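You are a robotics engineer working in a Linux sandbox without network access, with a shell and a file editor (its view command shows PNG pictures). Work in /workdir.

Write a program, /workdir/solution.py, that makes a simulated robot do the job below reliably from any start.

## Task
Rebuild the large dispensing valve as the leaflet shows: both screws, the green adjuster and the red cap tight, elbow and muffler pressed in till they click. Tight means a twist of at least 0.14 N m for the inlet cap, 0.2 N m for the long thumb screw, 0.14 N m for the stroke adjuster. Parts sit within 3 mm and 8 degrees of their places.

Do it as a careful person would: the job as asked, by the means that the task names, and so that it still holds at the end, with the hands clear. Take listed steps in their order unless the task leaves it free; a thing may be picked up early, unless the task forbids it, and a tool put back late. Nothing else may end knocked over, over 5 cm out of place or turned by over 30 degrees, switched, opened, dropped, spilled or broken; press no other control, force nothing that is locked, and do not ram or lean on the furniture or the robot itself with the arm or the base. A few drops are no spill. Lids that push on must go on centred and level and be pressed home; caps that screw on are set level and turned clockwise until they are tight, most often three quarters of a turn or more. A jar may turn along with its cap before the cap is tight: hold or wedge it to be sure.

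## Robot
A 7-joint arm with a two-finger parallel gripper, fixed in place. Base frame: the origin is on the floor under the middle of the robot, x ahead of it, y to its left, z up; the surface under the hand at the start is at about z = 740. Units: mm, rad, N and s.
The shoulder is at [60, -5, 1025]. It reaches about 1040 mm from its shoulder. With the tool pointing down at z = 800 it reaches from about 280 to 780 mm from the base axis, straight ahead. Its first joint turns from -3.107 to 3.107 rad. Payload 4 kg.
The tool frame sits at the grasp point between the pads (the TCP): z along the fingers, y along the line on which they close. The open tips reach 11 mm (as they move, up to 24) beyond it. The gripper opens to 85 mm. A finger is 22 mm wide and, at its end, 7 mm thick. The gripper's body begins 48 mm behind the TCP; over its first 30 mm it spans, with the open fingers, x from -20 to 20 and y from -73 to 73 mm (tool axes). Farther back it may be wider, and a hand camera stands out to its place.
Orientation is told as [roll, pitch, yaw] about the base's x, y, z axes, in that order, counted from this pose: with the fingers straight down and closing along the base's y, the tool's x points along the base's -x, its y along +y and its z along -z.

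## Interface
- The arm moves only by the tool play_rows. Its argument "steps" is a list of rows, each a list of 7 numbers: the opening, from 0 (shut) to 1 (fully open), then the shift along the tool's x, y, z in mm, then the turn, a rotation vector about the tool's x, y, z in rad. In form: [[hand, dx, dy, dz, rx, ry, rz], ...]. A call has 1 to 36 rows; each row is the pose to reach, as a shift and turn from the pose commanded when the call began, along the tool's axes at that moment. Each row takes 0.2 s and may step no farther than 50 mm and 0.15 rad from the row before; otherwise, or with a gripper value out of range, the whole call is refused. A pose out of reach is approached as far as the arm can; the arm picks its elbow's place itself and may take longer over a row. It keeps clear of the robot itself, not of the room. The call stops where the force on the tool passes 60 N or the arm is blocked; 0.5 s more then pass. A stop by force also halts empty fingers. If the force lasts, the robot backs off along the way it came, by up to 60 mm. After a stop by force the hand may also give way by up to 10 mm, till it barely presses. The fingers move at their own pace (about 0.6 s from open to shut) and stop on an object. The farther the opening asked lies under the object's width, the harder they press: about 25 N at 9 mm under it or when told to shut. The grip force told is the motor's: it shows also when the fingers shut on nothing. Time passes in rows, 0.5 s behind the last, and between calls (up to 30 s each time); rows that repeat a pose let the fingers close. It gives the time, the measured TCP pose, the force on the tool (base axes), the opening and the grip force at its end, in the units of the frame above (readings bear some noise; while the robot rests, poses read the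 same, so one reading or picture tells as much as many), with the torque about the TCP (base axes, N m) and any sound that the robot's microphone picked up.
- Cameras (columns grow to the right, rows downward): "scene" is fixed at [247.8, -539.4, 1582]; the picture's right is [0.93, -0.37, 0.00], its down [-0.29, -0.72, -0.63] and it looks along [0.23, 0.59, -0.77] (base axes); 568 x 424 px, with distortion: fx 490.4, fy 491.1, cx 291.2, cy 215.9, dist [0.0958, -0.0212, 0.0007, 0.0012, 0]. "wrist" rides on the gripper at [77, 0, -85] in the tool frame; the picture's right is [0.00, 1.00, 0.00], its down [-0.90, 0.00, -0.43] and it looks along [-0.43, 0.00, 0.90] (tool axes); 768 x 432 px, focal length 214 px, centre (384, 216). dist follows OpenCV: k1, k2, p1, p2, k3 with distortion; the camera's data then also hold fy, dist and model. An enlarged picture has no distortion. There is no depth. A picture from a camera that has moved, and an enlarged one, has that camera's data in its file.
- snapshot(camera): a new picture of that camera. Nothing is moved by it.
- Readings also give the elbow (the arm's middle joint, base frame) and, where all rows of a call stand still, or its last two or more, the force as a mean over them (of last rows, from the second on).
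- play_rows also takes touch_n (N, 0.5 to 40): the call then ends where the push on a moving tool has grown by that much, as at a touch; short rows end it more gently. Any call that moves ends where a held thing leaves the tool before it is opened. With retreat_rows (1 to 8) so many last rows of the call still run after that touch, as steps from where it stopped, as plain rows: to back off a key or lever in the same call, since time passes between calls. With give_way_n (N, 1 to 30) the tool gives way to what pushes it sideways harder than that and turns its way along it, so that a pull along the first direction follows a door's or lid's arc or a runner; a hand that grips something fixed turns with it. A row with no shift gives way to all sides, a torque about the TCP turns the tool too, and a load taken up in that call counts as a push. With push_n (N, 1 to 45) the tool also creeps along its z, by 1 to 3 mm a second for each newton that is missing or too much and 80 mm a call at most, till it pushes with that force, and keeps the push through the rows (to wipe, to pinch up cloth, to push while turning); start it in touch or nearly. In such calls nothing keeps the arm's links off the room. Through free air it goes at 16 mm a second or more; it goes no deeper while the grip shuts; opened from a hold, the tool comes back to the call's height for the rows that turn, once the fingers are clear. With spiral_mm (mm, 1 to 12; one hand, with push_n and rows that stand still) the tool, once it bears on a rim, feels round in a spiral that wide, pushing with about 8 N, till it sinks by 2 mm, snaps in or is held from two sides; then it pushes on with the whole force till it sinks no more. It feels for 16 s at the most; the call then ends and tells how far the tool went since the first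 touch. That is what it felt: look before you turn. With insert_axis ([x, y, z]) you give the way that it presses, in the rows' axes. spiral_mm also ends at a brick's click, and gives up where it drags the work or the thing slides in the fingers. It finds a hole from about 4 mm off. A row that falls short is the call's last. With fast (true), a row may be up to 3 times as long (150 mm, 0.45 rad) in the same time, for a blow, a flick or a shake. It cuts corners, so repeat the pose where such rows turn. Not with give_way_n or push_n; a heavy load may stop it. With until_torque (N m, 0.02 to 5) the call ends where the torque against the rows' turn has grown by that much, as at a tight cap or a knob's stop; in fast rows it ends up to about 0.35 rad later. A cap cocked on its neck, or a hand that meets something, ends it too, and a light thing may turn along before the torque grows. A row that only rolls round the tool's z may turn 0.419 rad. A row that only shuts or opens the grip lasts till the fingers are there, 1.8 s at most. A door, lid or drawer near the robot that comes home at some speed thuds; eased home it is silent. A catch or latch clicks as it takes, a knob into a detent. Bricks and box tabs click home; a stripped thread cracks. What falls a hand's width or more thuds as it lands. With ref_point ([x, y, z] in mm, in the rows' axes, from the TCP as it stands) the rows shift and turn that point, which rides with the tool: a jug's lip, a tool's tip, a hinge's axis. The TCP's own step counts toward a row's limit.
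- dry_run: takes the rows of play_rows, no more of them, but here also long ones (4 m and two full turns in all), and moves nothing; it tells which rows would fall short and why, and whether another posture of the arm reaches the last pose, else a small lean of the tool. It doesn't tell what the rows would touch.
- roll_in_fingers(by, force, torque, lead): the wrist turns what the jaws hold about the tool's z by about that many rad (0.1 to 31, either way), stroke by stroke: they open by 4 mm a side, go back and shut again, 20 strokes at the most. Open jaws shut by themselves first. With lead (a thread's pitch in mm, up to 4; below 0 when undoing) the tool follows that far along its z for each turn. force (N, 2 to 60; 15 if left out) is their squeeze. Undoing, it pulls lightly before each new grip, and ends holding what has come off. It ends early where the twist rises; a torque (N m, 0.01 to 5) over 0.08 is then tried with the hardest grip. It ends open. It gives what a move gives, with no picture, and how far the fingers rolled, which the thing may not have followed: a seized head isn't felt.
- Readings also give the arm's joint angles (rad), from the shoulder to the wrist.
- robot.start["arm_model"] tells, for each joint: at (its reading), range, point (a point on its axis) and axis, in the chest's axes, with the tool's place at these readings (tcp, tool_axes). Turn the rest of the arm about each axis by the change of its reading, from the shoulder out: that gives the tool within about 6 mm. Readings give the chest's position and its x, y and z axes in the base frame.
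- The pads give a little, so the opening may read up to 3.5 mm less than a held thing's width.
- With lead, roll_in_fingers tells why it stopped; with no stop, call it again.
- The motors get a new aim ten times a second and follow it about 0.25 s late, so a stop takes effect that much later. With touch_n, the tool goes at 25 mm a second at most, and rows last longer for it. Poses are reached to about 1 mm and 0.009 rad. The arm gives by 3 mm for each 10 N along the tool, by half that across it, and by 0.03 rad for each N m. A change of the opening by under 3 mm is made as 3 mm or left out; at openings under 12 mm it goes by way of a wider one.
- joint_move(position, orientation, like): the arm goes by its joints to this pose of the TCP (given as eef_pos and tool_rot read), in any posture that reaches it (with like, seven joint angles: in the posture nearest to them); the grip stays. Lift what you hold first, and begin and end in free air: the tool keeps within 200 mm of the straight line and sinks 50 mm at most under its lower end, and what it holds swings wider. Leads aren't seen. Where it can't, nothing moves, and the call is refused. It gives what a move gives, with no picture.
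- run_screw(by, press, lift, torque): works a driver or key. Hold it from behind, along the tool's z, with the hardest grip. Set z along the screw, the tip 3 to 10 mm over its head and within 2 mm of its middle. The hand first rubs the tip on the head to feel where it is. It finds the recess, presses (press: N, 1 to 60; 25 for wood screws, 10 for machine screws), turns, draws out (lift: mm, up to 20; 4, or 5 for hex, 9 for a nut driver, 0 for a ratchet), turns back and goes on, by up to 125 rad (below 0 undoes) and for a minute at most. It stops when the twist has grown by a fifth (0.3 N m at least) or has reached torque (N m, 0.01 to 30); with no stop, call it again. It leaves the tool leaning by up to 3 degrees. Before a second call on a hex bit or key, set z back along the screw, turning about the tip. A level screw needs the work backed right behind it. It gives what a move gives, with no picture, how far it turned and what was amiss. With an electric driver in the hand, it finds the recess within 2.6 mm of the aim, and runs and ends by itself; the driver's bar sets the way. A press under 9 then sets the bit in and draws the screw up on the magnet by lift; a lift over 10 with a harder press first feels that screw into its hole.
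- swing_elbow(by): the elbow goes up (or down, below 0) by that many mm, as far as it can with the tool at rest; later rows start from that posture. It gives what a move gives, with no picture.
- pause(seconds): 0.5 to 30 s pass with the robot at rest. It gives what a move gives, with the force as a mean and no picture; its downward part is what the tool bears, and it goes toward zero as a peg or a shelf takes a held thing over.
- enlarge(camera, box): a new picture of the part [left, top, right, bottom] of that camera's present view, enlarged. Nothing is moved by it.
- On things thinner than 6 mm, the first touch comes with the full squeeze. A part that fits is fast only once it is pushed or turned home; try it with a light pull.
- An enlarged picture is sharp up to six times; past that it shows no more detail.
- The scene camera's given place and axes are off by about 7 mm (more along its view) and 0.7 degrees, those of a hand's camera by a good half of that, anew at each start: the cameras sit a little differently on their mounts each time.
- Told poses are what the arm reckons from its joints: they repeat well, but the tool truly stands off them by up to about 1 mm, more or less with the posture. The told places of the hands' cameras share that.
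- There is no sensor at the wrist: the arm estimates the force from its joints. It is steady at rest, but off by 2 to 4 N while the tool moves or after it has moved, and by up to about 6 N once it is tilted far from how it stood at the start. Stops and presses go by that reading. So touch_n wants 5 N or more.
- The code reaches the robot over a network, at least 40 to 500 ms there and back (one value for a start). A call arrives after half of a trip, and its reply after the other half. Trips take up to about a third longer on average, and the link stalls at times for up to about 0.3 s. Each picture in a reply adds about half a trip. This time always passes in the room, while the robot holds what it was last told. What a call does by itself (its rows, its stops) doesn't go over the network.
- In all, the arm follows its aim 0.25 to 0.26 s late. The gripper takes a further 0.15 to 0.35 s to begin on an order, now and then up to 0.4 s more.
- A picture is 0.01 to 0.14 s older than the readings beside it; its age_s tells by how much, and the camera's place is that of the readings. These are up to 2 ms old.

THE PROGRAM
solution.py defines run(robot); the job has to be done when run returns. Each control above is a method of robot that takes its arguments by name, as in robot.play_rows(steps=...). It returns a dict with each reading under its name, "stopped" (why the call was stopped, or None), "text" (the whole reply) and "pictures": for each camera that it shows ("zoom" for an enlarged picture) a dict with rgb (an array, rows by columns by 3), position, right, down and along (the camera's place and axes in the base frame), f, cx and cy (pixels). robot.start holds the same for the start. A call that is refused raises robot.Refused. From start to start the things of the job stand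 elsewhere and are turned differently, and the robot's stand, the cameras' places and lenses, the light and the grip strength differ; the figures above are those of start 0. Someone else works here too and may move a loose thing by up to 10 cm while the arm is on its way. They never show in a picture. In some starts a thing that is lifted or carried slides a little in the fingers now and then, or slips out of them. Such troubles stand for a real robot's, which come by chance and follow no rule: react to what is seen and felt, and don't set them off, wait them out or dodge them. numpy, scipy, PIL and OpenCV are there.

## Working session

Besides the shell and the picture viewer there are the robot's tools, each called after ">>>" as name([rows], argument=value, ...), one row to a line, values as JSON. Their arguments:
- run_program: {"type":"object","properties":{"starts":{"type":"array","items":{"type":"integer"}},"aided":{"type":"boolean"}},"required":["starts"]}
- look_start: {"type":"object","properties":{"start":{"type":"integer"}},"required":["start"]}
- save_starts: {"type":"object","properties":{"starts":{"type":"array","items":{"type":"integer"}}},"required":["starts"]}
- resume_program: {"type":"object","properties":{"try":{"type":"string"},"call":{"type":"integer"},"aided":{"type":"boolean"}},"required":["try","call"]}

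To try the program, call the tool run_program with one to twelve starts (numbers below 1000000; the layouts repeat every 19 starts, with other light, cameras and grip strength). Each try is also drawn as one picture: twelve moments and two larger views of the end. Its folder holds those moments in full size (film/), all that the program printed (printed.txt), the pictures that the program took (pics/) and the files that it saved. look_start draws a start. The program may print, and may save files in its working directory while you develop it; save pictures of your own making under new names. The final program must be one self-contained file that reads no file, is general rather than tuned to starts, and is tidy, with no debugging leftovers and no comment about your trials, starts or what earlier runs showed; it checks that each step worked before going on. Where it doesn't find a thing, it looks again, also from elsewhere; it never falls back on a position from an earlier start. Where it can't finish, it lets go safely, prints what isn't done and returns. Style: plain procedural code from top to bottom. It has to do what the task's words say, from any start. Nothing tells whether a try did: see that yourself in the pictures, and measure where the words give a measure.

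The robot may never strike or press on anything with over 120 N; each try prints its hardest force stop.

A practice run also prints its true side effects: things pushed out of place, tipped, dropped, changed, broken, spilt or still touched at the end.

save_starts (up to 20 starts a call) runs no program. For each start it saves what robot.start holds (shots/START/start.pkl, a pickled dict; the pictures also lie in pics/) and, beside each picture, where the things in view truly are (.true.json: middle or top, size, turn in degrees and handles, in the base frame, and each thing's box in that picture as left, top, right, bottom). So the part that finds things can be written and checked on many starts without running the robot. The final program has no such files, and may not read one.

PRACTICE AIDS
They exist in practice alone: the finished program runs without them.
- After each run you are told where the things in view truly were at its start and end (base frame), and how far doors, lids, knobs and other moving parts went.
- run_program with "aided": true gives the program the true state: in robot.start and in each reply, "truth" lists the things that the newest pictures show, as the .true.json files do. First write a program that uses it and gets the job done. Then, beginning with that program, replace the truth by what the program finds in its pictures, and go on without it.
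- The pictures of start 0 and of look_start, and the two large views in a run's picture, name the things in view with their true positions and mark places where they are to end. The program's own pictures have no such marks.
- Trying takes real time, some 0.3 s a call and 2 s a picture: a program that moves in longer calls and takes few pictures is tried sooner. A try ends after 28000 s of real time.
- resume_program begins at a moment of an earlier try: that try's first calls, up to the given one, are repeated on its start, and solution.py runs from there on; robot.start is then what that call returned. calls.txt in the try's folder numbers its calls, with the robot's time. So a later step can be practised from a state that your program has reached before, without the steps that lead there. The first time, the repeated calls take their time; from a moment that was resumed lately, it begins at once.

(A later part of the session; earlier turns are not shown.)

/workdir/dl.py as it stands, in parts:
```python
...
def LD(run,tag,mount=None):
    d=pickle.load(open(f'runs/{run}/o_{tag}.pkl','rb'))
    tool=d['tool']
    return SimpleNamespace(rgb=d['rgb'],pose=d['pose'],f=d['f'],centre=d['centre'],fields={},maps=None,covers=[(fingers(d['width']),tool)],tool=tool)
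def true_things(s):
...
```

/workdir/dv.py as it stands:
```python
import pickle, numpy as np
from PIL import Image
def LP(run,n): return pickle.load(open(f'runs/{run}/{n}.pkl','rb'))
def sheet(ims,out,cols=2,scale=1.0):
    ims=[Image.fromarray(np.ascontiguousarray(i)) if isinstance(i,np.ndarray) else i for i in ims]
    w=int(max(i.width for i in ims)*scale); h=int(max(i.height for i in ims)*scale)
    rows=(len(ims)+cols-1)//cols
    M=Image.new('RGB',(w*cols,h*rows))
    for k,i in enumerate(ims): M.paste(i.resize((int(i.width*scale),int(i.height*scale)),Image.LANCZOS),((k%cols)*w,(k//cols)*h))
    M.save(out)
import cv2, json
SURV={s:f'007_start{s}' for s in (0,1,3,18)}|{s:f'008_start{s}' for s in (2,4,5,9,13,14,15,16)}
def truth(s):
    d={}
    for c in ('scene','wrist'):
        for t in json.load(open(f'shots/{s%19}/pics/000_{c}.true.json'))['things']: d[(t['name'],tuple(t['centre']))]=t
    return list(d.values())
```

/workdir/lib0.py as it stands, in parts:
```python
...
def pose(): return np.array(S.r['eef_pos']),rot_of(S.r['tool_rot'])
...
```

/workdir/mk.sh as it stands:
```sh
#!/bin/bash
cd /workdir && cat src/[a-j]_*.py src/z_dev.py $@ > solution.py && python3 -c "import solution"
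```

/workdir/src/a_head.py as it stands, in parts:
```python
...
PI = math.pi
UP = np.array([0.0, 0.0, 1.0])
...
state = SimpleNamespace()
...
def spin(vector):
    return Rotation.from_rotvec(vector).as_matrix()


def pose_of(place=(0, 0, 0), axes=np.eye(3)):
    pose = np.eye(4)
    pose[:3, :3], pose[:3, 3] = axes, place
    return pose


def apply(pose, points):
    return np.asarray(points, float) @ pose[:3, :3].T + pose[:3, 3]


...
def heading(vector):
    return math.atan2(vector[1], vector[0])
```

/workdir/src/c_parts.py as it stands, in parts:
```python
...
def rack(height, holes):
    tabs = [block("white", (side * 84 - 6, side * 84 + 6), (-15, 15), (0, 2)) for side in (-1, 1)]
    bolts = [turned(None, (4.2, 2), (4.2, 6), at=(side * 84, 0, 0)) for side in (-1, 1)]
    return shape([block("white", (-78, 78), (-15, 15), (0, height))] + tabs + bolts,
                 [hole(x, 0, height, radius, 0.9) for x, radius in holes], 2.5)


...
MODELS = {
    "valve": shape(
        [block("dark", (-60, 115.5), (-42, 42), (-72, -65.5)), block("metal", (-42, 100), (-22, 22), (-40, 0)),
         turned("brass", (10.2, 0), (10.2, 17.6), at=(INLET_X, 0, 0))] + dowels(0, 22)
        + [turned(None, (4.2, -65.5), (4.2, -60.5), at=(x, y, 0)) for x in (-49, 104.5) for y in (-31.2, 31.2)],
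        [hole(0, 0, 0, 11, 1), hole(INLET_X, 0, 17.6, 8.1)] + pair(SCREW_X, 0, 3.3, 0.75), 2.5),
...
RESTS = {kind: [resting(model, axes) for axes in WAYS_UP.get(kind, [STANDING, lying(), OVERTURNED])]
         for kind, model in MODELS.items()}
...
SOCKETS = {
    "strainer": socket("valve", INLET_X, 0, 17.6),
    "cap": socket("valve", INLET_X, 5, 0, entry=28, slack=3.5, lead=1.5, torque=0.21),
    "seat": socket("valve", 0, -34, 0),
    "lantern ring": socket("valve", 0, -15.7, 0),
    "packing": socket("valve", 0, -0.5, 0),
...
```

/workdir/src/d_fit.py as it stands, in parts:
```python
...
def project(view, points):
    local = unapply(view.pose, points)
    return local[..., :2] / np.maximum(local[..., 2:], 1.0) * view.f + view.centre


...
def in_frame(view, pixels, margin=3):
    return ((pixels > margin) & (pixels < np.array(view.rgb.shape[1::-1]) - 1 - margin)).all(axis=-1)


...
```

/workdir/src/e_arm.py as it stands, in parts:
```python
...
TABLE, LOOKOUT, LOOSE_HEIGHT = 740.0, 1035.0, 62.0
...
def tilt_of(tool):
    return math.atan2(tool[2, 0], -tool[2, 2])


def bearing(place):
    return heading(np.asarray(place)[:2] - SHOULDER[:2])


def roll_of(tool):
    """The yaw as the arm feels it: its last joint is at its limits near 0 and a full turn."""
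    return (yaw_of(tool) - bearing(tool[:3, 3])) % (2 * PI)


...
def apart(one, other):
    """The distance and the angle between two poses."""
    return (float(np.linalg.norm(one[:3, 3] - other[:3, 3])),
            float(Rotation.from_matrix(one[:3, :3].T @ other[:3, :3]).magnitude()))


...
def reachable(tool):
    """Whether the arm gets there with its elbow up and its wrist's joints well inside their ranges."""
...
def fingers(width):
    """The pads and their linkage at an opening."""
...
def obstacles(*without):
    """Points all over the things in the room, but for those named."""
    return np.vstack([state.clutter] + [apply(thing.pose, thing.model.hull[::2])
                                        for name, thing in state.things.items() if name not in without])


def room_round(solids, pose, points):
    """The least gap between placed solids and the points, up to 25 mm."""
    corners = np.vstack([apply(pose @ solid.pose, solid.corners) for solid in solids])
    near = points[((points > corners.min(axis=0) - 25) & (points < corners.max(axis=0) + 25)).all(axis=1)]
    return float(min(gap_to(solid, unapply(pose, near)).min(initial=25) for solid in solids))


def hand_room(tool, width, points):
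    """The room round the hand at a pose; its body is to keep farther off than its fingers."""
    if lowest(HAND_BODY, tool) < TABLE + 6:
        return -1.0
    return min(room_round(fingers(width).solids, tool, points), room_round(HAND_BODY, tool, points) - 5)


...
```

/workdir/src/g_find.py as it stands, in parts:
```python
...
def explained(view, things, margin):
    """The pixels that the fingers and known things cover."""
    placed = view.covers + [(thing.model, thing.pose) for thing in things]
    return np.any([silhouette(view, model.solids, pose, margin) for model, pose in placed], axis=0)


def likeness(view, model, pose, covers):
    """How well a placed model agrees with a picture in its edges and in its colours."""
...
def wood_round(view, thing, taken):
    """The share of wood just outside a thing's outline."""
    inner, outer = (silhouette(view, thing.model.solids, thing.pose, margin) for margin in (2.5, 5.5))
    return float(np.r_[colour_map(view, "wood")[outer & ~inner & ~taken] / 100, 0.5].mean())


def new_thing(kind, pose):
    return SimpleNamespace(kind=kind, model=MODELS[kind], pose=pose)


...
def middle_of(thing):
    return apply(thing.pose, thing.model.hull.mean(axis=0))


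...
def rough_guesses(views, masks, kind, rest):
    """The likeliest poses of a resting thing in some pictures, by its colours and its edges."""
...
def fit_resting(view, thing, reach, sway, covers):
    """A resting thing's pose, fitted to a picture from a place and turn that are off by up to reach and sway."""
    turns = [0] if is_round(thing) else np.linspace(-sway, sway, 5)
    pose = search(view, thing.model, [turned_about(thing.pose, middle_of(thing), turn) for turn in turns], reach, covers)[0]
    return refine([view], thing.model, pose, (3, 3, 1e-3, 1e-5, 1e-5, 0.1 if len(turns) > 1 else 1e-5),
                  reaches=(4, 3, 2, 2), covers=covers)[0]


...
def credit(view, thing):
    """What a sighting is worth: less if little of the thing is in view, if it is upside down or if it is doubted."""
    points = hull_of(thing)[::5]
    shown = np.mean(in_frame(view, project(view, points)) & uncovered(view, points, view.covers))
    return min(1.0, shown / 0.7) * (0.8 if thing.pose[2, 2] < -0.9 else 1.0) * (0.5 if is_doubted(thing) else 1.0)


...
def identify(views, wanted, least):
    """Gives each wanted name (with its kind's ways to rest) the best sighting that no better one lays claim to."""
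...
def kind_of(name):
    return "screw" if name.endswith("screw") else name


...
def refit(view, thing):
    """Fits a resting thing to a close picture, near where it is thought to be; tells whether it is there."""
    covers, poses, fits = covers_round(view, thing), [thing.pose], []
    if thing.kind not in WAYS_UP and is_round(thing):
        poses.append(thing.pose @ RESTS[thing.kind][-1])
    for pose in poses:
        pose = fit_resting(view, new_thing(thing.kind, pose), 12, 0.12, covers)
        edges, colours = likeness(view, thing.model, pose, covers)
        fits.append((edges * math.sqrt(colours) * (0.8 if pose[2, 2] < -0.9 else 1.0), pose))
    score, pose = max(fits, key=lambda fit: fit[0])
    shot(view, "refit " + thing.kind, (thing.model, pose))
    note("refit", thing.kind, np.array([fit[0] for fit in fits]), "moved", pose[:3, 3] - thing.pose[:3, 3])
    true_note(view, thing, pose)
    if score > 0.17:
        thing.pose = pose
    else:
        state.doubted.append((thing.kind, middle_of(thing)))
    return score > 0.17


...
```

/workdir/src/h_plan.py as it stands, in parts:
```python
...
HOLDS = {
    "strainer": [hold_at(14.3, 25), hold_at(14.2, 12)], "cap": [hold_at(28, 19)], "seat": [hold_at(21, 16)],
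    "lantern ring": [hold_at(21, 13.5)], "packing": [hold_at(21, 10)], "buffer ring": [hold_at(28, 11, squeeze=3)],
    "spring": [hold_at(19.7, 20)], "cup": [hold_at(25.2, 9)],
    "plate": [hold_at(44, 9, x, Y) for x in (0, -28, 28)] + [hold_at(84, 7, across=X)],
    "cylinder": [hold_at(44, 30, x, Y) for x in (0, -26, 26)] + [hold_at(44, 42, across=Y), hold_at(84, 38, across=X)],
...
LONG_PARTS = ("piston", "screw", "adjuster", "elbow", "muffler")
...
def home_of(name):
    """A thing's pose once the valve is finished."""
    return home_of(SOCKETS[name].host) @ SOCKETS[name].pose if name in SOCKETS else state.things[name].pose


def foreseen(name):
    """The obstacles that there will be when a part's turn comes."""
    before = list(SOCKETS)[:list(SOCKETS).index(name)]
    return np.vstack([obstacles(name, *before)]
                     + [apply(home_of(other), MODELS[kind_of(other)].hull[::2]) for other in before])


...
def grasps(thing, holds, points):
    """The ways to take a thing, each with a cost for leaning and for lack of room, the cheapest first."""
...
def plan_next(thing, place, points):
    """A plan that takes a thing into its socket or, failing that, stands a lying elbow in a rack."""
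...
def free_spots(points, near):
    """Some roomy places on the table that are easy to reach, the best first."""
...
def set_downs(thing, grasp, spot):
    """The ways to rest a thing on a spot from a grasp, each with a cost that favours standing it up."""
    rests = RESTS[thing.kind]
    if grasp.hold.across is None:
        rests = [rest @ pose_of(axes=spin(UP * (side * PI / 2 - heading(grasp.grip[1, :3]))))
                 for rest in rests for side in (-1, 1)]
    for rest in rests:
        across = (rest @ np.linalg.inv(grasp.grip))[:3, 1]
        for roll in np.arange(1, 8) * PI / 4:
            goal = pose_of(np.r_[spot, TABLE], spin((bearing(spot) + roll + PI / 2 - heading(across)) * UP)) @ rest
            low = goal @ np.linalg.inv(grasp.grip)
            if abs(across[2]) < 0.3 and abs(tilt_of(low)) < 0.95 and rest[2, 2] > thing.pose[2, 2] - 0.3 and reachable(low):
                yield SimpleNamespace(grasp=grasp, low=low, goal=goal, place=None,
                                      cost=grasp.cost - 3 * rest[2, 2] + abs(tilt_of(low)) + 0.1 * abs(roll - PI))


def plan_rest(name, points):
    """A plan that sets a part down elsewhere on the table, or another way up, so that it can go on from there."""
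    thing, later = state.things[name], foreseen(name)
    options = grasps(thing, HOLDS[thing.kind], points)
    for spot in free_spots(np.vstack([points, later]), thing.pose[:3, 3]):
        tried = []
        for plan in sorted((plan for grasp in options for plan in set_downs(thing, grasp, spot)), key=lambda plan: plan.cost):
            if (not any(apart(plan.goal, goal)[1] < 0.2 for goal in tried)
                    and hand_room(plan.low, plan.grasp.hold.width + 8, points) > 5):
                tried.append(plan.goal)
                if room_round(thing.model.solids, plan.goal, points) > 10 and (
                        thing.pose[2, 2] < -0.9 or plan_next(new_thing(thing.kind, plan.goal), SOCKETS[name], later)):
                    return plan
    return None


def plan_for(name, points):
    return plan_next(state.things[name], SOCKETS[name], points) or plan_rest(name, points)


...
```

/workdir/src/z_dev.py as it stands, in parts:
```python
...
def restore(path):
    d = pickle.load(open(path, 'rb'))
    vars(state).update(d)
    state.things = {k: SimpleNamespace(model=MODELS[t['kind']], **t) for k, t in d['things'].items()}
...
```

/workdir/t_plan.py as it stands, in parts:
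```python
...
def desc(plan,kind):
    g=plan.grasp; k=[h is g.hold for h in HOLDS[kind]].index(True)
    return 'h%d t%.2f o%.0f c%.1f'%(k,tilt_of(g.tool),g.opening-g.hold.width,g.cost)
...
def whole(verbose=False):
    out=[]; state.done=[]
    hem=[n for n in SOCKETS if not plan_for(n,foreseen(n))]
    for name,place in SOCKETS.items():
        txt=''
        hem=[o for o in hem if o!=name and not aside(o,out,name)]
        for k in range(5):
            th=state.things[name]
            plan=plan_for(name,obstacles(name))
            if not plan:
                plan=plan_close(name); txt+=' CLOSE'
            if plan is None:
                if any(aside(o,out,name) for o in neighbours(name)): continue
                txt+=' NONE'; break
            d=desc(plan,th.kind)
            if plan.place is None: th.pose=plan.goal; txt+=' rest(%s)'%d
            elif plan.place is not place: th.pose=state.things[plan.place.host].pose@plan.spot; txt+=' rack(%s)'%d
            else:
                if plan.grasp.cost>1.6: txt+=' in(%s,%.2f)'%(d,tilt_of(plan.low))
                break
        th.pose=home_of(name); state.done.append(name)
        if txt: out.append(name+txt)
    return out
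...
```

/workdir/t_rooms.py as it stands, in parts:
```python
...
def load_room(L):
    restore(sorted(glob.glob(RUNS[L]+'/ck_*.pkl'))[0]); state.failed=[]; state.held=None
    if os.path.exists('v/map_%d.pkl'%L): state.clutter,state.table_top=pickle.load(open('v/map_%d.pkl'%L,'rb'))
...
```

```bash
cd /workdir && (python3 t_plan.py 0,1,2,3,4,5,6,7,8,9 > v/p1.txt 2>&1 & python3 t_plan.py 10,11,12,13,14,15,16,17,18 > v/p2.txt 2>&1; wait; cat v/p1.txt v/p2.txt)
```

```text
0 27s piston rest(h0 t0.00 o24 c0.5) in(h0 t-0.65 o10 c2.0,0.92); elbow rest(h0 t0.00 o24 c0.2); muffler rest(h0 t0.00 o24 c0.4)
1 46s packing rest(h0 t0.20 o24 c0.5); piston rest(h0 t0.00 o24 c0.3); spring rest(h0 t-0.20 o24 c0.9); elbow rest(h1 t0.00 o24 c0.6); muffler rest(h4 t0.00 o10 c1.9)
2 50s cylinder rest(h1 t0.00 o24 c0.8); piston rest(h1 t0.00 o24 c0.5); spring rest(h0 t-0.20 o24 c0.9)
3 22s buffer ring rest(h0 t0.20 o24 c0.4); piston rest(h2 t0.00 o16 c1.3) in(h0 t0.65 o10 c2.1,-0.92); muffler rest(h1 t0.00 o24 c0.4)
4 79s cap in(h0 t0.00 o7 c1.6,0.00); packing rest(h0 t0.50 o24 c0.7); buffer ring rest(h0 t-0.35 o24 c0.8); piston rest(h0 t0.00 o24 c0.3); muffler rest(h0 t0.00 o16 c0.8)
5 33s plate rest(h1 t0.20 o24 c0.7); piston rest(h2 t0.00 o24 c0.8); adjuster rest(h0 t0.00 o24 c0.2); elbow rest(h1 t0.00 o24 c0.8) in(h0 t0.80 o24 c1.6,-0.77)
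6 25s piston rest(h0 t0.00 o24 c0.3) in(h0 t0.65 o10 c2.2,-0.92); cover rest(h1 t0.00 o24 c0.5); elbow rest(h0 t0.00 o24 c0.3) in(h0 t-0.65 o7 c2.4,0.92); muffler rest(h0 t0.00 o24 c0.3)
7 93s cylinder rest(h1 t0.00 o7 c1.4); piston rest(h0 t0.00 o24 c0.4); cup rest(h0 t-0.50 o10 c1.6); adjuster rest(h1 t-0.20 o24 c0.8); muffler in(h0 t0.65 o10 c1.8,-0.92)
8 20s piston rest(h0 t-0.20 o16 c1.1); elbow rest(h2 t-0.50 o24 c1.4)
9 25s ASIDE@strainer cover(h0 t0.00 o16 c0.9); elbow rest(h0 t0.20 o24 c0.6) rack(h0 t-0.65 o24 c0.9); muffler rest(h0 t0.00 o24 c0.5)
10 27s lantern ring rest(h0 t0.20 o24 c0.4); spring rest(h0 t-0.20 o24 c0.7); adjuster rest(h1 t0.00 o24 c0.7); elbow in(h0 t0.65 o10 c1.8,-0.92)
11 61s strainer rest(h0 t0.50 o24 c1.0); piston rest(h0 t0.00 o24 c0.3); spring rest(h0 t0.20 o24 c0.4); adjuster rest(h1 t0.00 o24 c0.4); elbow rest(h1 t0.00 o24 c0.6)
12 36s packing in(h0 t0.00 o7 c1.9,0.00); muffler rest(h0 t0.00 o24 c0.3)
13 36s cup rest(h0 t-0.20 o24 c0.7); adjuster rest(h1 t-0.20 o24 c0.7); elbow in(h0 t0.65 o10 c1.6,-0.92); muffler rest(h0 t0.00 o24 c0.2)
14 52s plate in(h0 t0.00 o7 c2.7,-0.00); piston rest(h0 t0.00 o24 c0.6); cup rest(h0 t-0.20 o24 c0.7); adjuster rest(h0 t0.00 o16 c0.8); elbow rest(h0 t-0.35 o24 c1.2)
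15 54s seat rest(h0 t0.20 o24 c0.5); packing rest(h0 t0.80 o24 c1.5); plate CLOSE rest(h3 t0.50 o1 c3.4); piston rest(h1 t0.00 o24 c0.9); elbow rest(h1 t-0.65 o24 c1.4)
16 16s piston rest(h1 t0.50 o24 c1.0); adjuster rest(h0 t0.35 o24 c0.7); elbow rest(h0 t0.35 o24 c0.6); muffler rest(h2 t0.80 o24 c1.5)
17 23s piston rest(h0 t0.00 o24 c0.3); elbow rest(h1 t0.00 o24 c0.6); muffler rest(h0 t0.00 o24 c0.4)
18 27s adjuster rest(h1 t0.00 o24 c0.5); elbow rest(h0 t0.00 o24 c0.3) rack(h0 t-0.65 o24 c1.1); muffler rest(h1 t0.50 o24 c1.3)
```

```bash
cd /workdir && cat > t_chain.py <<'EOF'
from t_plan import *
load_room(int(sys.argv[1]))
names=list(SOCKETS)
for name in (sys.argv[2].split(',') if len(sys.argv)>2 else names):
    kind=kind_of(name)
    load_room(int(sys.argv[1])); state.done=names[:names.index(name)]
    for n in state.done: state.things[n].pose=home_of(n)
    spot=free_spots(obstacles(name),np.array([450,150,0]))[0]
    for k,rest in enumerate(RESTS[kind]):
        if k==0 and kind not in('screw',): continue
        for yaw in (0.4,2.0):
            th=state.things[name]; th.pose=pose_of(np.r_[spot,TABLE],spin(yaw*UP))@rest
            txt='';t0=time.time()
            for i in range(5):
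                plan=plan_for(name,obstacles(name))
                if plan is None: txt+=' NONE'; break
                d=desc(plan,kind)
                if plan.place is None: th.pose=plan.goal; txt+=' rest(%s,%.2f -> up %.1f)'%(d,tilt_of(plan.low),plan.goal[2,2])
                elif plan.place is not SOCKETS[name]: th.pose=state.things[plan.place.host].pose@plan.spot; txt+=' rack(%s)'%d
                else: txt+=' in(%s,%.2f)'%(d,tilt_of(plan.low)); break
            print(name,'up %.1f'%rest[2,2],yaw,txt,'%.0fs'%(time.time()-t0),flush=True)
EOF
(python3 t_chain.py 0 "strainer,cap,seat,lantern ring,packing" > v/p1.txt 2>&1 & python3 t_chain.py 0 "buffer ring,piston,spring,cup,first screw,second screw,adjuster,elbow,muffler" > v/p2.txt 2>&1; wait; cat v/p1.txt v/p2.txt)
```

```text
strainer up 0.0 0.4  rest(h0 t-0.65 o24 c0.9,0.92 -> up 1.0) in(h0 t0.00 o24 c0.2,0.00) 1s
strainer up 0.0 2.0  rest(h0 t0.92 o24 c1.3,-0.65 -> up 1.0) in(h0 t0.00 o24 c0.2,0.00) 1s
strainer up -1.0 0.4  rest(h0 t0.92 o24 c1.3,-0.65 -> up 0.0) NONE 13s
strainer up -1.0 2.0  rest(h0 t0.92 o24 c1.3,-0.65 -> up 0.0) NONE 13s
cap up 0.0 0.4  rest(h0 t-0.65 o24 c0.9,0.92 -> up 1.0) in(h0 t0.00 o24 c0.2,0.00) 1s
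cap up 0.0 2.0  rest(h0 t0.92 o24 c1.3,-0.65 -> up 1.0) in(h0 t0.00 o24 c0.2,0.00) 1s
cap up -1.0 0.4  rest(h0 t0.92 o24 c1.3,-0.65 -> up 0.0) NONE 13s
cap up -1.0 2.0  rest(h0 t0.92 o24 c1.3,-0.65 -> up 0.0) NONE 11s
seat up 0.0 0.4  rest(h0 t-0.65 o24 c0.9,0.92 -> up 1.0) in(h0 t0.00 o24 c0.2,0.00) 1s
seat up 0.0 2.0  rest(h0 t0.92 o24 c1.3,-0.65 -> up 1.0) in(h0 t0.00 o24 c0.2,0.00) 1s
seat up -1.0 0.4  rest(h0 t0.92 o24 c1.3,-0.65 -> up 0.0) NONE 11s
seat up -1.0 2.0  rest(h0 t0.92 o24 c1.3,-0.65 -> up 0.0) NONE 11s
lantern ring up 0.0 0.4  rest(h0 t-0.65 o24 c0.9,0.92 -> up 1.0) in(h0 t0.00 o24 c0.2,0.00) 1s
lantern ring up 0.0 2.0  rest(h0 t0.92 o24 c1.3,-0.65 -> up 1.0) in(h0 t0.00 o24 c0.2,0.00) 1s
packing up 0.0 0.4  rest(h0 t-0.65 o24 c0.9,0.92 -> up 1.0) in(h0 t0.00 o24 c0.2,0.00) 1s
packing up 0.0 2.0  rest(h0 t0.92 o24 c1.3,-0.65 -> up 1.0) in(h0 t0.00 o24 c0.2,0.00) 1s
buffer ring up 0.0 0.4  NONE 10s
buffer ring up 0.0 2.0  rest(h0 t0.92 o24 c1.3,-0.65 -> up 1.0) in(h0 t0.00 o24 c0.2,0.00) 2s
piston up -0.3 0.4  rest(h0 t-0.20 o24 c0.4,0.09 -> up 0.0) in(h0 t0.65 o24 c1.1,-0.92) 1s
piston up -0.3 2.0  in(h0 t0.92 o24 c1.3,-0.94) 0s
spring up 0.0 0.4  NONE 10s
spring up 0.0 2.0  rest(h0 t0.80 o24 c1.2,-0.77 -> up 1.0) in(h0 t0.00 o24 c0.2,0.00) 2s
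cup up 0.0 0.4  NONE 11s
cup up 0.0 2.0  rest(h0 t0.92 o24 c1.3,-0.65 -> up 1.0) in(h0 t0.00 o24 c0.2,0.00) 2s
cup up -1.0 0.4  rest(h0 t0.92 o24 c1.3,-0.65 -> up 0.0) rest(h0 t-0.65 o10 c2.1,0.92 -> up 1.0) in(h0 t0.00 o24 c0.2,-0.00) 6s
cup up -1.0 2.0  rest(h0 t0.92 o24 c1.3,-0.65 -> up 0.0) rest(h0 t-0.65 o10 c2.1,0.92 -> up 1.0) in(h0 t0.00 o24 c0.2,0.00) 6s
first screw up 0.1 0.4  in(h0 t-0.50 o24 c0.8,0.98) 0s
first screw up 0.1 2.0  in(h0 t0.92 o24 c1.3,-0.56) 0s
second screw up 0.1 0.4  in(h0 t-0.50 o24 c0.8,0.98) 0s
second screw up 0.1 2.0  in(h0 t0.92 o24 c1.3,-0.56) 0s
adjuster up -1.0 0.4  rest(h0 t0.00 o24 c0.2,-0.00 -> up -1.0) rest(h0 t0.00 o24 c0.2,-0.00 -> up -1.0) rest(h0 t0.00 o24 c0.2,0.00 -> up -1.0) rest(h0 t0.00 o24 c0.2,0.00 -> up -1.0) rest(h0 t0.00 o24 c0.2,0.00 -> up -1.0) 47s
adjuster up -1.0 2.0  rest(h0 t0.00 o24 c0.2,-0.00 -> up -1.0) rest(h0 t0.00 o24 c0.2,-0.00 -> up -1.0) rest(h0 t0.00 o24 c0.2,-0.00 -> up -1.0) rest(h0 t0.00 o24 c0.2,-0.00 -> up -1.0) rest(h0 t0.00 o24 c0.2,-0.00 -> up -1.0) 47s
elbow up 0.0 0.4  rest(h0 t0.00 o24 c0.2,0.00 -> up 0.0) in(h0 t0.80 o24 c1.6,-0.77) 2s
elbow up 0.0 2.0  in(h0 t0.92 o24 c1.3,-0.65) 1s
muffler up -1.0 0.4  rest(h0 t0.92 o24 c1.3,-0.65 -> up 0.0) in(h0 t-0.65 o24 c1.2,0.92) 9s
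muffler up -1.0 2.0  rest(h0 t0.92 o24 c1.3,-0.65 -> up 0.0) in(h0 t-0.65 o24 c1.2,0.92) 11s
```

```bash
cd /workdir && python3 - <<'EOF'
f='src/h_plan.py'
s=open(f).read()
old=s[s.index('def plan_rest(name, points):'):s.index('def plan_for(')]
new='''def lies_crosswise(pose):
    """Whether a part lies across the arm's reach, so that the hand can lean towards either end of it."""
    return abs(math.sin(heading(pose[:3, 2]) - bearing(pose[:3, 3]))) > 0.9 > abs(pose[2, 2])


def plan_rest(name, points):
    """A plan that sets a part down elsewhere or another way up: so that it can go on from there, or else crosswise."""
    thing, later, halfway = state.things[name], foreseen(name), None
    options = grasps(thing, HOLDS[thing.kind], points)
    for spot in free_spots(np.vstack([points, later]), thing.pose[:3, 3]):
        tried = []
        for plan in sorted((plan for grasp in options for plan in set_downs(thing, grasp, spot)), key=lambda plan: plan.cost):
            if (not any(apart(plan.goal, goal)[1] < 0.2 for goal in tried)
                    and hand_room(plan.low, plan.grasp.hold.width + 8, points) > 5):
                tried.append(plan.goal)
                if room_round(thing.model.solids, plan.goal, points) > 10:
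                    if plan_next(new_thing(thing.kind, plan.goal), SOCKETS[name], later):
                        return plan
                    if halfway is None and lies_crosswise(plan.goal) and thing.pose[2, 2] < 0.9:
                        halfway = plan
    return halfway


'''
open(f,'w').write(s.replace(old,new))
EOF
./mk.sh; (python3 t_chain.py 0 "strainer,cap,seat" > v/p1.txt 2>&1 & python3 t_chain.py 0 "buffer ring,spring,cup,adjuster" > v/p2.txt 2>&1; wait; cat v/p1.txt v/p2.txt); grep -n "cup" runs/026_start58/log.txt | head -20
```

```text
Still running in the background as job /tmp/bash_jobs.1000/e46da8399269 (pid 13775).
```

```bash
cd /workdir && cat v/p1.txt v/p2.txt; grep -n "cup" runs/026_start58/log.txt | head -20 | cut -c1-220
```

```text
strainer up 0.0 0.4  rest(h0 t-0.65 o24 c0.9,0.92 -> up 1.0) in(h0 t0.00 o24 c0.2,0.00) 1s
strainer up 0.0 2.0  rest(h0 t0.92 o24 c1.3,-0.65 -> up 1.0) in(h0 t0.00 o24 c0.2,0.00) 1s
strainer up -1.0 0.4  rest(h0 t-0.65 o24 c0.9,0.92 -> up 0.0) rest(h0 t-0.65 o24 c1.2,0.92 -> up 1.0) in(h0 t0.00 o24 c0.2,0.00) 248s
strainer up -1.0 2.0  rest(h0 t-0.65 o24 c0.9,0.92 -> up 0.0) rest(h0 t-0.65 o24 c1.2,0.92 -> up 1.0) in(h0 t0.00 o24 c0.2,0.00) 272s
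cap up 0.0 0.4  rest(h0 t-0.65 o24 c0.9,0.92 -> up 1.0) in(h0 t0.00 o24 c0.2,0.00) 1s
cap up 0.0 2.0  rest(h0 t0.92 o24 c1.3,-0.65 -> up 1.0) in(h0 t0.00 o24 c0.2,0.00) 1s
buffer ring up 0.0 0.4  rest(h0 t0.00 o24 c0.2,0.00 -> up 0.0) rest(h0 t0.00 o24 c0.4,0.00 -> up 0.0) rest(h0 t0.00 o24 c0.4,0.00 -> up 0.0) rest(h0 t0.00 o24 c0.4,0.00 -> up 0.0) rest(h0 t0.00 o24 c0.4,0.00 -> up 0.0) 57s
buffer ring up 0.0 2.0  rest(h0 t0.92 o24 c1.3,-0.65 -> up 1.0) in(h0 t0.00 o24 c0.2,0.00) 2s
spring up 0.0 0.4  rest(h0 t0.00 o24 c0.2,0.00 -> up 0.0) rest(h0 t0.00 o24 c0.4,0.00 -> up 0.0) rest(h0 t0.00 o24 c0.4,0.00 -> up 0.0) rest(h0 t0.00 o24 c0.4,0.00 -> up 0.0) rest(h0 t0.00 o24 c0.4,0.00 -> up 0.0) 60s
spring up 0.0 2.0  rest(h0 t0.80 o24 c1.2,-0.77 -> up 1.0) in(h0 t0.00 o24 c0.2,0.00) 2s
cup up 0.0 0.4  rest(h0 t0.00 o24 c0.2,0.00 -> up 0.0) rest(h0 t0.00 o24 c0.4,0.00 -> up 0.0) rest(h0 t0.00 o24 c0.4,0.00 -> up 0.0) rest(h0 t0.00 o24 c0.4,0.00 -> up 0.0) rest(h0 t0.00 o24 c0.4,0.00 -> up 0.0) 57s
cup up 0.0 2.0  rest(h0 t0.92 o24 c1.3,-0.65 -> up 1.0) in(h0 t0.00 o24 c0.2,0.00) 1s
cup up -1.0 0.4  rest(h0 t-0.65 o24 c0.9,0.92 -> up 0.0) rest(h0 t0.00 o24 c0.4,0.00 -> up 0.0) rest(h0 t0.00 o24 c0.4,0.00 -> up 0.0) rest(h0 t0.00 o24 c0.4,0.00 -> up 0.0) rest(h0 t0.00 o24 c0.4,0.00 -> up 0.0) 360s
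7:[ 124] stock {'tall rack': 0.27, 'cylinder': 0.26, 'cover': 0.23, 'elbow': 0.3, 'lantern ring': 0.26, 'strainer': 0.25, 'piston': 0.23, 'second screw': 0.27} missing ['cup']
147:[ 631] stock {'tall rack': 0.27, 'cylinder': 0.26, 'lantern ring': 0.26, 'strainer': 0.25, 'piston': 0.23, 'elbow': 0.29, 'cup': 0.25, 'second screw': 0.27} missing []
148:[ 631] plan cup pick 25.20 -2.51 0.00 49.20 put cylinder [517.67, 129.79, 903.6] -4.71 -0.00
149:[ 642] refit cup e 0.06 c 0.05 moved [5.87, 10.72, -0.0]
150:[ 645] found again cup <[303.54, 373.48, 751.0] [-0.0, -3.1416, 0.0]> 0.25
151:[ 645] plan cup pick 25.20 -1.57 0.00 49.20 put None [425.0, 385.0, 766.08] -2.33 0.00
152:[ 654] refit cup e 0.57 c 0.77 moved [-0.32, 0.17, -0.0]
153:[ 654]    truth cup [-0.21, 0.36, -0.5] tilt 0 yaw 10.00
154:[ 659] closed cup -0.40 off [0.38, -0.34, -0.08] [0.9, -0.8, 0.6]
155:[ 659] WAY OUT cup [-6.08, 34.47, 0.0]
158:[ 672] plan cup pick 25.20 -2.20 0.00 49.20 put None [425.0, 385.0, 766.08] -2.33 -0.00
159:[ 679] refit cup e 0.57 c 0.67 moved [-0.178, 0.133, -0.0]
160:[ 679]    truth cup [0.18, -0.13, -0.5] tilt 0 yaw -34.00
161:[ 684] closed cup 0.00 off [-0.32, 0.07, -0.08] [0.1, -0.6, 0.0]
164:[ 693] plan cup pick 25.20 -2.20 0.00 49.20 put None [425.0, 385.0, 766.08] -2.33 0.00
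165:[ 698] refit cup e 0.57 c 0.69 moved [-0.162, -0.056, -0.0]
166:[ 698]    truth cup [0.17, 0.06, -0.5] tilt 0 yaw -41.00
167:[ 704] closed cup 0.00 off [0.17, -0.34, 0.72] [-0.1, -0.8, 0.0]
170:[ 713] plan cup pick 25.20 -2.20 0.00 49.20 put None [425.0, 385.0, 766.08] -2.33 0.00
171:[ 720] refit cup e 0.57 c 0.69 moved [-0.72, -0.36, -0.0]
```

```bash
cd /workdir && kill -- -$(cat /tmp/bash_jobs.1000/e46da8399269/pid); cat > t_tmp.py <<'EOF'
from t_plan import *
load_room(0); name='buffer ring'; names=list(SOCKETS); state.done=names[:names.index(name)]
for n in state.done: state.things[n].pose=home_of(n)
spot=free_spots(obstacles(name),np.array([450,150,0]))[0]; print(spot, bearing(spot))
th=state.things[name]
for yaw in np.arange(8)*PI/4:
    th.pose=pose_of(np.r_[spot,TABLE],spin((yaw+bearing(spot))*UP))@RESTS[name][1]
    t0=time.time();G=grasps(th,HOLDS[name],obstacles(name))
    print('%.2f'%yaw,sorted((round(roll_of(g.tool),1),round(tilt_of(g.tool),2)) for g in G if abs(tilt_of(g.tool))>.6),'%.1f'%(time.time()-t0), [(round(tilt_of(p.grasp.tool),2),round(tilt_of(p.low),2),round(roll_of(p.low),1)) for g in G for p in set_downs(th,g,spot) if p.goal[2,2]>.9])
EOF
python3 t_tmp.py
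```

```text
[485. 220.] 0.47766538236274925
0.00 [] 0.1 []
0.79 [(3.9, -0.65)] 0.1 [(-0.65, 0.92, 0.8), (-0.65, 0.92, 1.5), (-0.65, 0.92, 4.7), (-0.65, 0.92, 5.5), (-0.65, 0.92, 0.8), (-0.65, 0.92, 1.5), (-0.65, 0.92, 4.7), (-0.65, 0.92, 5.5)]
1.57 [(1.5, 0.65), (1.5, 0.8), (1.5, 0.92), (4.7, -0.65), (4.7, 0.65)] 0.4 [(-0.65, 0.92, 0.8), (-0.65, 0.92, 1.5), (-0.65, 0.92, 4.7), (-0.65, 0.92, 5.5), (-0.65, 0.92, 0.8), (-0.65, 0.92, 1.5), (-0.65, 0.92, 4.7), (-0.65, 0.92, 5.5), (0.65, -0.92, 1.6), (0.65, -0.92, 2.4), (0.65, -0.92, 3.9), (0.65, -0.92, 4.7), (0.65, -0.92, 1.6), (0.65, -0.92, 2.4), (0.65, -0.92, 3.9), (0.65, -0.92, 4.7), (0.8, -0.77, 1.6), (0.8, -0.77, 2.4), (0.8, -0.77, 3.9), (0.8, -0.77, 4.7), (0.8, -0.77, 1.6), (0.8, -0.77, 2.4), (0.8, -0.77, 3.9), (0.8, -0.77, 4.7), (0.92, -0.65, 1.6), (0.92, -0.65, 2.4), (0.92, -0.65, 3.1), (0.92, -0.65, 3.9), (0.92, -0.65, 4.7), (0.92, -0.65, 1.6), (0.92, -0.65, 2.4), (0.92, -0.65, 3.1), (0.92, -0.65, 3.9), (0.92, -0.65, 4.7)]
2.36 [] 0.1 []
3.14 [] 0.1 []
3.93 [(0.8, -0.65), (3.9, -0.65)] 0.2 [(-0.65, 0.92, 0.8), (-0.65, 0.92, 1.5), (-0.65, 0.92, 4.7), (-0.65, 0.92, 5.5), (-0.65, 0.92, 0.8), (-0.65, 0.92, 1.5), (-0.65, 0.92, 4.7), (-0.65, 0.92, 5.5)]
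4.71 [(1.6, 0.65), (1.6, 0.8), (1.6, 0.92), (4.7, -0.65)] 0.5 []
5.50 [] 0.1 []
```

```bash
cd /workdir && python3 - <<'EOF'
f='src/h_plan.py'
s=open(f).read()
old=s[s.index('def lies_crosswise(pose):'):s.index('def plan_for(')]
new='''def can_go_on(thing, place, points):
    """Whether a resting thing can go into its socket or, if it is short and lies on its side, be stood up."""
    if thing.kind in LONG_PARTS or thing.pose[2, 2] > 0.9:
        return plan_next(thing, place, points) is not None
    return any(plan.goal[2, 2] > 0.9 for grasp in grasps(thing, HOLDS[thing.kind], points)
               for plan in set_downs(thing, grasp, thing.pose[:2, 3]))


def plan_rest(name, points):
    """A plan that sets a part down elsewhere on the table, or another way up, so that it can go on from there."""
    thing, later = state.things[name], foreseen(name)
    options = grasps(thing, HOLDS[thing.kind], points)
    for spot in free_spots(np.vstack([points, later]), thing.pose[:3, 3]):
        tried = []
        for plan in sorted((plan for grasp in options for plan in set_downs(thing, grasp, spot)), key=lambda plan: plan.cost):
            if (not any(apart(plan.goal, goal)[1] < 0.2 for goal in tried)
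                    and hand_room(plan.low, plan.grasp.hold.width + 8, points) > 5):
                tried.append(plan.goal)
                if (room_round(thing.model.solids, plan.goal, points) > 10
                        and can_go_on(new_thing(thing.kind, plan.goal), SOCKETS[name], later)):
                    return plan
    return None


'''
s=s.replace(old,new)
old='''    rests = RESTS[thing.kind]
    if grasp.hold.across is None:'''
new='''    rests = [rest for rest in RESTS[thing.kind] if rest[2, 2] > max(thing.pose[2, 2] - 0.3, -0.1)]
    if grasp.hold.across is None:'''
assert old in s; s=s.replace(old,new)
old=' and rest[2, 2] > thing.pose[2, 2] - 0.3 and reachable(low):'
assert old in s; s=s.replace(old,' and reachable(low):')
open(f,'w').write(s)
EOF
./mk.sh; (timeout 500 python3 t_chain.py 0 "strainer,cap,seat,adjuster" > v/p1.txt 2>&1 & timeout 500 python3 t_chain.py 0 "buffer ring,spring,cup,muffler" > v/p2.txt 2>&1; wait; cat v/p1.txt v/p2.txt)
```

```text
strainer up 0.0 0.4  rest(h0 t-0.65 o24 c0.9,0.92 -> up 1.0) in(h0 t0.00 o24 c0.2,0.00) 1s
strainer up 0.0 2.0  rest(h0 t0.92 o24 c1.3,-0.65 -> up 1.0) in(h0 t0.00 o24 c0.2,0.00) 1s
strainer up -1.0 0.4  rest(h0 t-0.65 o24 c0.9,0.92 -> up 0.0) rest(h0 t-0.65 o24 c1.2,0.92 -> up 1.0) in(h0 t0.00 o24 c0.2,0.00) 6s
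strainer up -1.0 2.0  rest(h0 t-0.65 o24 c0.9,0.92 -> up 0.0) rest(h0 t-0.65 o24 c1.2,0.92 -> up 1.0) in(h0 t0.00 o24 c0.2,0.00) 6s
cap up 0.0 0.4  rest(h0 t-0.65 o24 c0.9,0.92 -> up 1.0) in(h0 t0.00 o24 c0.2,0.00) 1s
cap up 0.0 2.0  rest(h0 t0.92 o24 c1.3,-0.65 -> up 1.0) in(h0 t0.00 o24 c0.2,0.00) 1s
cap up -1.0 0.4  rest(h0 t-0.65 o24 c0.9,0.92 -> up 0.0) rest(h0 t0.80 o24 c1.5,-0.77 -> up 1.0) in(h0 t0.00 o24 c0.2,-0.00) 4s
cap up -1.0 2.0  rest(h0 t-0.65 o24 c0.9,0.92 -> up 0.0) rest(h0 t0.80 o24 c1.5,-0.77 -> up 1.0) in(h0 t0.00 o24 c0.2,-0.00) 4s
seat up 0.0 0.4  rest(h0 t-0.65 o24 c0.9,0.92 -> up 1.0) in(h0 t0.00 o24 c0.2,0.00) 1s
seat up 0.0 2.0  rest(h0 t0.92 o24 c1.3,-0.65 -> up 1.0) in(h0 t0.00 o24 c0.2,0.00) 1s
seat up -1.0 0.4  rest(h0 t-0.65 o24 c0.9,0.92 -> up 0.0) rest(h0 t-0.65 o24 c1.0,0.92 -> up 1.0) in(h0 t0.00 o24 c0.2,0.00) 4s
seat up -1.0 2.0  rest(h0 t-0.65 o24 c0.9,0.92 -> up 0.0) rest(h0 t-0.65 o24 c1.0,0.92 -> up 1.0) in(h0 t0.00 o24 c0.2,0.00) 4s
adjuster up -1.0 0.4  NONE 9s
adjuster up -1.0 2.0  NONE 9s
buffer ring up 0.0 0.4  rest(h0 t0.00 o24 c0.2,0.00 -> up 0.0) rest(h0 t-0.65 o24 c0.9,0.92 -> up 1.0) in(h0 t0.00 o24 c0.2,0.00) 2s
buffer ring up 0.0 2.0  rest(h0 t0.92 o24 c1.3,-0.65 -> up 1.0) in(h0 t0.00 o24 c0.2,0.00) 2s
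spring up 0.0 0.4  rest(h0 t0.00 o24 c0.2,0.00 -> up 0.0) rest(h0 t0.80 o24 c1.5,-0.77 -> up 1.0) in(h0 t0.00 o24 c0.2,0.00) 2s
spring up 0.0 2.0  rest(h0 t0.80 o24 c1.2,-0.77 -> up 1.0) in(h0 t0.00 o24 c0.2,0.00) 1s
cup up 0.0 0.4  rest(h0 t0.00 o24 c0.2,0.00 -> up 0.0) rest(h0 t-0.65 o24 c0.9,0.92 -> up 1.0) in(h0 t0.00 o24 c0.2,0.00) 1s
cup up 0.0 2.0  rest(h0 t0.92 o24 c1.3,-0.65 -> up 1.0) in(h0 t0.00 o24 c0.2,0.00) 1s
cup up -1.0 0.4  rest(h0 t0.92 o24 c1.3,-0.65 -> up 0.0) rest(h0 t-0.65 o10 c2.1,0.92 -> up 1.0) in(h0 t0.00 o24 c0.2,-0.00) 6s
cup up -1.0 2.0  rest(h0 t0.92 o24 c1.3,-0.65 -> up 0.0) rest(h0 t-0.65 o10 c2.1,0.92 -> up 1.0) in(h0 t0.00 o24 c0.2,0.00) 6s
muffler up -1.0 0.4  rest(h0 t0.92 o24 c1.3,-0.65 -> up 0.0) in(h0 t-0.65 o24 c1.2,0.92) 10s
muffler up -1.0 2.0  rest(h0 t0.92 o24 c1.3,-0.65 -> up 0.0) in(h0 t-0.65 o24 c1.2,0.92) 9s
```

```bash
cd /workdir && cat > t_refit.py <<'EOF'
from dl import *
note=lambda *a: print('   ',*map(_fmt,a))
for f in sorted(glob.glob('runs/026_*/o*refit_*.pkl')):
    kind=f.split('refit_')[1][:-4].replace('_',' ')
    if kind not in ('cup','cap','seat','strainer'): continue
    d=pickle.load(open(f,'rb')); state.wood=d['wood']
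    state.things={k:new_thing(*v) for k,v in d['things'].items()}
    tool=d['tool']; view=SimpleNamespace(rgb=d['rgb'],pose=d['pose'],f=d['f'],centre=d['centre'],fields={},maps=None,tool=d['pose']@np.linalg.inv(np.linalg.inv(tool)@d['pose'])); view.covers=[(fingers(d['width']),view.tool)]
    th=state.things[kind]; print(f[14:21],'up',th.pose[2,2].round(1),end=''); refit(view,th)
EOF
python3 t_refit.py
```

```text
58/o008 up 1.058/o011 up 1.058/o014 up 1.058/o042 up 1.058/o044 up -1.058/o045 up -1.058/o046 up -1.058/o047 up -1.058/o048 up -1.058/o049 up -1.058/o050 up -1.058/o051 up -1.058/o052 up -1.060/o009 up 1.060/o012 up 1.060/o015 up 1.060/o055 up 1.066/o009 up 1.066/o012 up 1.066/o015 up 1.066/o038 up 1.071/o008 up 1.071/o011 up 1.071/o014 up 1.071/o038 up 1.071/o039 up 1.072/o008 up 1.072/o011 up 1.072/o013 up 1.072/o016 up 1.072/o017 up 1.072/o047 up 1.073/o008 up 1.073/o011 up 1.073/o014 up 1.073/o038 up 1.075/o008 up 1.075/o011 up 1.075/o014 up 1.075/o044 up 1.0
```

```bash
cd /workdir && sed -i "s/^note=lambda.*/import dl; dl.note=lambda *a: print('   ',*map(dl._fmt,a))/" t_refit.py && python3 t_refit.py | cut -c1-100
```

```text
58/o008 up 1.0    refit strainer [0.47, 0.28] moved [-0.97, 0.6, 0.0]
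58/o011 up 1.0    refit cap [0.74, 0.46] moved [-0.86, 0.31, 0.0]
58/o014 up 1.0    refit seat [0.48, 0.34] moved [-0.93, 0.74, 0.0]
58/o042 up 1.0    refit cup [0.014, 0.012] moved [5.87, 10.72, -0.0]
58/o044 up -1.0    refit cup [0.4, 0.76] moved [-0.31, -0.3, -11.0]
58/o045 up -1.0    refit cup [0.37, 0.66] moved [-0.45, -0.23, -11.0]
58/o046 up -1.0    refit cup [0.37, 0.65] moved [-0.46, -0.43, -11.0]
58/o047 up -1.0    refit cup [0.38, 0.66] moved [-1.03, -0.74, -11.0]
58/o048 up -1.0    refit cup [0.4, 0.69] moved [-1.01, -0.84, -11.0]
58/o049 up -1.0    refit cup [0.37, 0.63] moved [-0.87, -0.26, -11.0]
58/o050 up -1.0    refit cup [0.37, 0.65] moved [-0.65, -0.62, -11.0]
58/o051 up -1.0    refit cup [0.38, 0.66] moved [-0.56, -0.69, -11.0]
58/o052 up -1.0    refit cup [0.37, 0.67] moved [-0.54, -0.64, -11.0]
60/o009 up 1.0    refit strainer [0.65, 0.26] moved [0.59, -0.02, 0.0]
60/o012 up 1.0    refit cap [0.7, 0.47] moved [0.27, 0.61, 0.0]
60/o015 up 1.0    refit seat [0.55, 0.39] moved [-0.05, 0.71, 0.0]
60/o055 up 1.0    refit cup [0.65, 0.39] moved [0.3, 0.28, 0.0]
66/o009 up 1.0    refit strainer [0.65, 0.25] moved [-0.48, 0.57, 0.0]
66/o012 up 1.0    refit cap [0.72, 0.44] moved [-0.07, -0.43, -0.0]
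66/o015 up 1.0    refit seat [0.55, 0.38] moved [-0.48, -0.03, -0.0]
66/o038 up 1.0    refit cup [0.64, 0.37] moved [-0.76, 0.31, -0.0]
71/o008 up 1.0    refit strainer [0.52, 0.3] moved [-0.12, 0.5, 0.0]
71/o011 up 1.0    refit cap [0.68, 0.45] moved [-0.32, 0.77, 0.0]
71/o014 up 1.0    refit seat [0.61, 0.45] moved [-0.47, 0.34, 0.0]
71/o038 up 1.0    refit cup [0.72, 0.41] moved [-0.16, -0.57, 0.0]
71/o039 up 1.0    refit cup [0.69, 0.41] moved [-0.33, 0.39, 0.0]
72/o008 up 1.0    refit strainer [0.54, 0.24] moved [-0.061, -0.096, -0.0]
72/o011 up 1.0    refit cap [0.006, 0.0] moved [9.98, -6.7, -0.0]
72/o013 up 1.0    refit cap [0.64, 0.41] moved [0.03, -0.25, -0.0]
72/o016 up 1.0    refit seat [0.58, 0.43] moved [-0.23, -0.41, -0.0]
72/o017 up 1.0    refit seat [0.6, 0.42] moved [0.79, 0.1, -0.0]
72/o047 up 1.0    refit cup [0.62, 0.37] moved [-0.19, -0.26, -0.0]
73/o008 up 1.0    refit strainer [0.61, 0.25] moved [0.126, -0.049, 0.0]
73/o011 up 1.0    refit cap [0.62, 0.41] moved [0.15, -0.23, 0.0]
73/o014 up 1.0    refit seat [0.53, 0.39] moved [-0.64, 0.15, 0.0]
73/o038 up 1.0    refit cup [0.62, 0.41] moved [-0.81, 0.2, 0.0]
75/o008 up 1.0    refit strainer [0.6, 0.23] moved [-0.73, 0.38, 0.0]
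75/o011 up 1.0    refit cap [0.72, 0.47] moved [-1.17, 0.47, 0.0]
75/o014 up 1.0    refit seat [0.59, 0.42] moved [-0.4, 0.91, 0.0]
75/o044 up 1.0    refit cup [0.64, 0.37] moved [-0.55, 0.44, -0.0]
```

```bash
cd /workdir && sed -i 's/fits.append((edges \* math.sqrt(colours) \* (0.8 if/fits.append((edges * math.sqrt(colours) * (0.9 if/' src/g_find.py && ./mk.sh && cat > t_id2.py <<'EOF'
from dl import *
import dl,time
def run_one(r,verbose=False):
    run=r[5:]; s=int(r.split('start')[1])
    restore(sorted(glob.glob(r+'/ck_*.pkl'))[0]); state.doubted=[]; state.done=[]
    old=dict(state.things); state.things={'valve':old['valve']}
    tiles=[LD(run,'t%02d'%k) for k in range(12)]
    loose=list(SOCKETS)
    for names in (["tall rack", "low rack", "cover", "cylinder", "plate"], [n for n in loose if n in MODELS]):
        identify(tiles, {name: RESTS[name][:2 if name == "elbow" else 1] for name in names}, 0.15)
    for n in ('first screw','second screw'): state.things[n]=old[n]
    identify(tiles, {name: RESTS[kind_of(name)] for name in loose}, 0.3)
    T=true_things(s); bad=[]
    for n,t in state.things.items():
        if t.kind in T and t.kind!='screw':
            mid=apply(t.pose,(t.model.hull.min(0)+t.model.hull.max(0))/2)
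            d=min(np.linalg.norm(mid-x['centre']) for x in T[t.kind])
            if d>4: bad.append((n,round(d),round(t.score,2)))
        elif n=='muffler' and n in old and np.linalg.norm(middle_of(t)-middle_of(old[n]))>4: bad.append((n,'differs'))
    print(run,'L%d'%(s%19),'bad',bad,'missing',[n for n in SOCKETS if n not in state.things],'low',{n:round(t.score,2) for n,t in state.things.items() if t.score<0.27 and 'screw' not in n},flush=True)
    return tiles
if __name__=='__main__':
    R=sorted(glob.glob(sys.argv[1]))
    for r in R[int(sys.argv[2])::2]: run_one(r)
EOF
(timeout 570 python3 t_id2.py 'runs/02[3456]_start*' 0 > v/p1.txt 2>&1 & timeout 570 python3 t_id2.py 'runs/02[3456]_start*' 1 > v/p2.txt 2>&1; wait; cat v/p1.txt v/p2.txt | sed 's/np.float64//g')
```

```text
023_start39 L1 bad [] missing [] low {}
023_start41 L3 bad [] missing [] low {'piston': 0.26}
023_start43 L5 bad [] missing [] low {}
023_start45 L7 bad [] missing [] low {}
024_start37 L18 bad [] missing [] low {}
024_start46 L8 bad [] missing [] low {}
024_start48 L10 bad [] missing [] low {'strainer': 0.25}
025_start50 L12 bad [] missing [] low {'adjuster': 0.19}
025_start52 L14 bad [] missing [] low {}
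025_start55 L17 bad [] missing [] low {}
026_start58 L1 bad [] missing ['cup'] low {'cylinder': 0.26, 'cover': 0.23, 'lantern ring': 0.26, 'strainer': 0.25, 'piston': 0.23, 'cap': (0.17)}
026_start66 L9 bad [] missing [] low {}
026_start72 L15 bad [] missing [] low {}
026_start75 L18 bad [] missing [] low {}
023_start40 L2 bad [] missing [] low {}
023_start42 L4 bad [] missing [] low {}
023_start44 L6 bad [] missing [] low {'plate': 0.26, 'piston': 0.24}
024_start34 L15 bad [] missing [] low {}
024_start42 L4 bad [] missing [] low {}
024_start47 L9 bad [] missing [] low {}
024_start49 L11 bad [] missing [] low {'piston': 0.27}
025_start51 L13 bad [] missing [] low {'valve': 0.26}
025_start54 L16 bad [] missing [] low {}
025_start57 L0 bad [] missing [] low {'piston': 0.24}
026_start60 L3 bad [] missing ['strainer'] low {'piston': 0.25}
026_start71 L14 bad [] missing [] low {}
026_start73 L16 bad [] missing [] low {'strainer': 0.26}
```

```bash
cd /workdir && cat > t_tmp.py <<'EOF'
from t_id2 import *
ims=[]
for r,name in (('026_start58','cup'),('026_start58','cap'),('026_start60','strainer'),('025_start50','adjuster')):
    s=int(r.split('start')[1]); restore(sorted(glob.glob('runs/'+r+'/ck_*.pkl'))[0]); state.doubted=[]
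    tiles=[LD(r,'t%02d'%k) for k in range(12)]
    t=true_things(s)[name][0]; c=np.array(t['centre'])
    th=state.things.get(name) or new_thing(name,pose_of([c[0],c[1],740]))
    n=0
    for k,v in enumerate(tiles):
        px=project(v,c)
        if in_frame(v,px,-15):
            taken=explained(v,[state.things['valve']],1)
            th2=new_thing(name,fit_resting(v,th,7,.16,v.covers))
            g=[x[0] for x in rough_guesses([v],[taken],name,RESTS[name][0]) if np.linalg.norm(middle_of(x[3])-c)<12]
            print(r,name,k,px.round(),np.round(likeness(v,th2.model,th2.pose,v.covers),2),'wood %.2f credit %.2f'%(wood_round(v,th2,taken),credit(v,th2)),'rough',np.round(max(g,default=0),2))
            im=np.pad(v.rgb,((100,100),(100,100),(0,0)));u,w=px.round().astype(int)+100
            ims.append(cv2.resize(im[w-60:w+60,u-60:u+60],None,fx=2.5,fy=2.5,interpolation=cv2.INTER_CUBIC)); n+=1
sheet(ims,'v/a.png',4)
EOF
python3 t_tmp.py
```

```text
026_start58 cup 0 [330. 139.] [0.63 0.4 ] wood 0.82 credit 1.00 rough 0
026_start58 cup 5 [335. 384.] [0.52 0.35] wood 0.65 credit 1.00 rough 0
026_start58 cap 0 [285.  -4.] [0.57 0.59] wood 0.95 credit 0.54 rough 0.18
026_start58 cap 5 [297. 275.] [0.62 0.58] wood 0.72 credit 1.00 rough 0
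026_start60 strainer 1 [350. 262.] [0.54 0.72] wood 1.00 credit 1.00 rough 0
025_start50 adjuster 5 [433. -13.] [0.32 0.37] wood 0.98 credit 0.44 rough 0.1
025_start50 adjuster 6 [430. 270.] [0.49 0.82] wood 0.78 credit 1.00 rough 0.57
```

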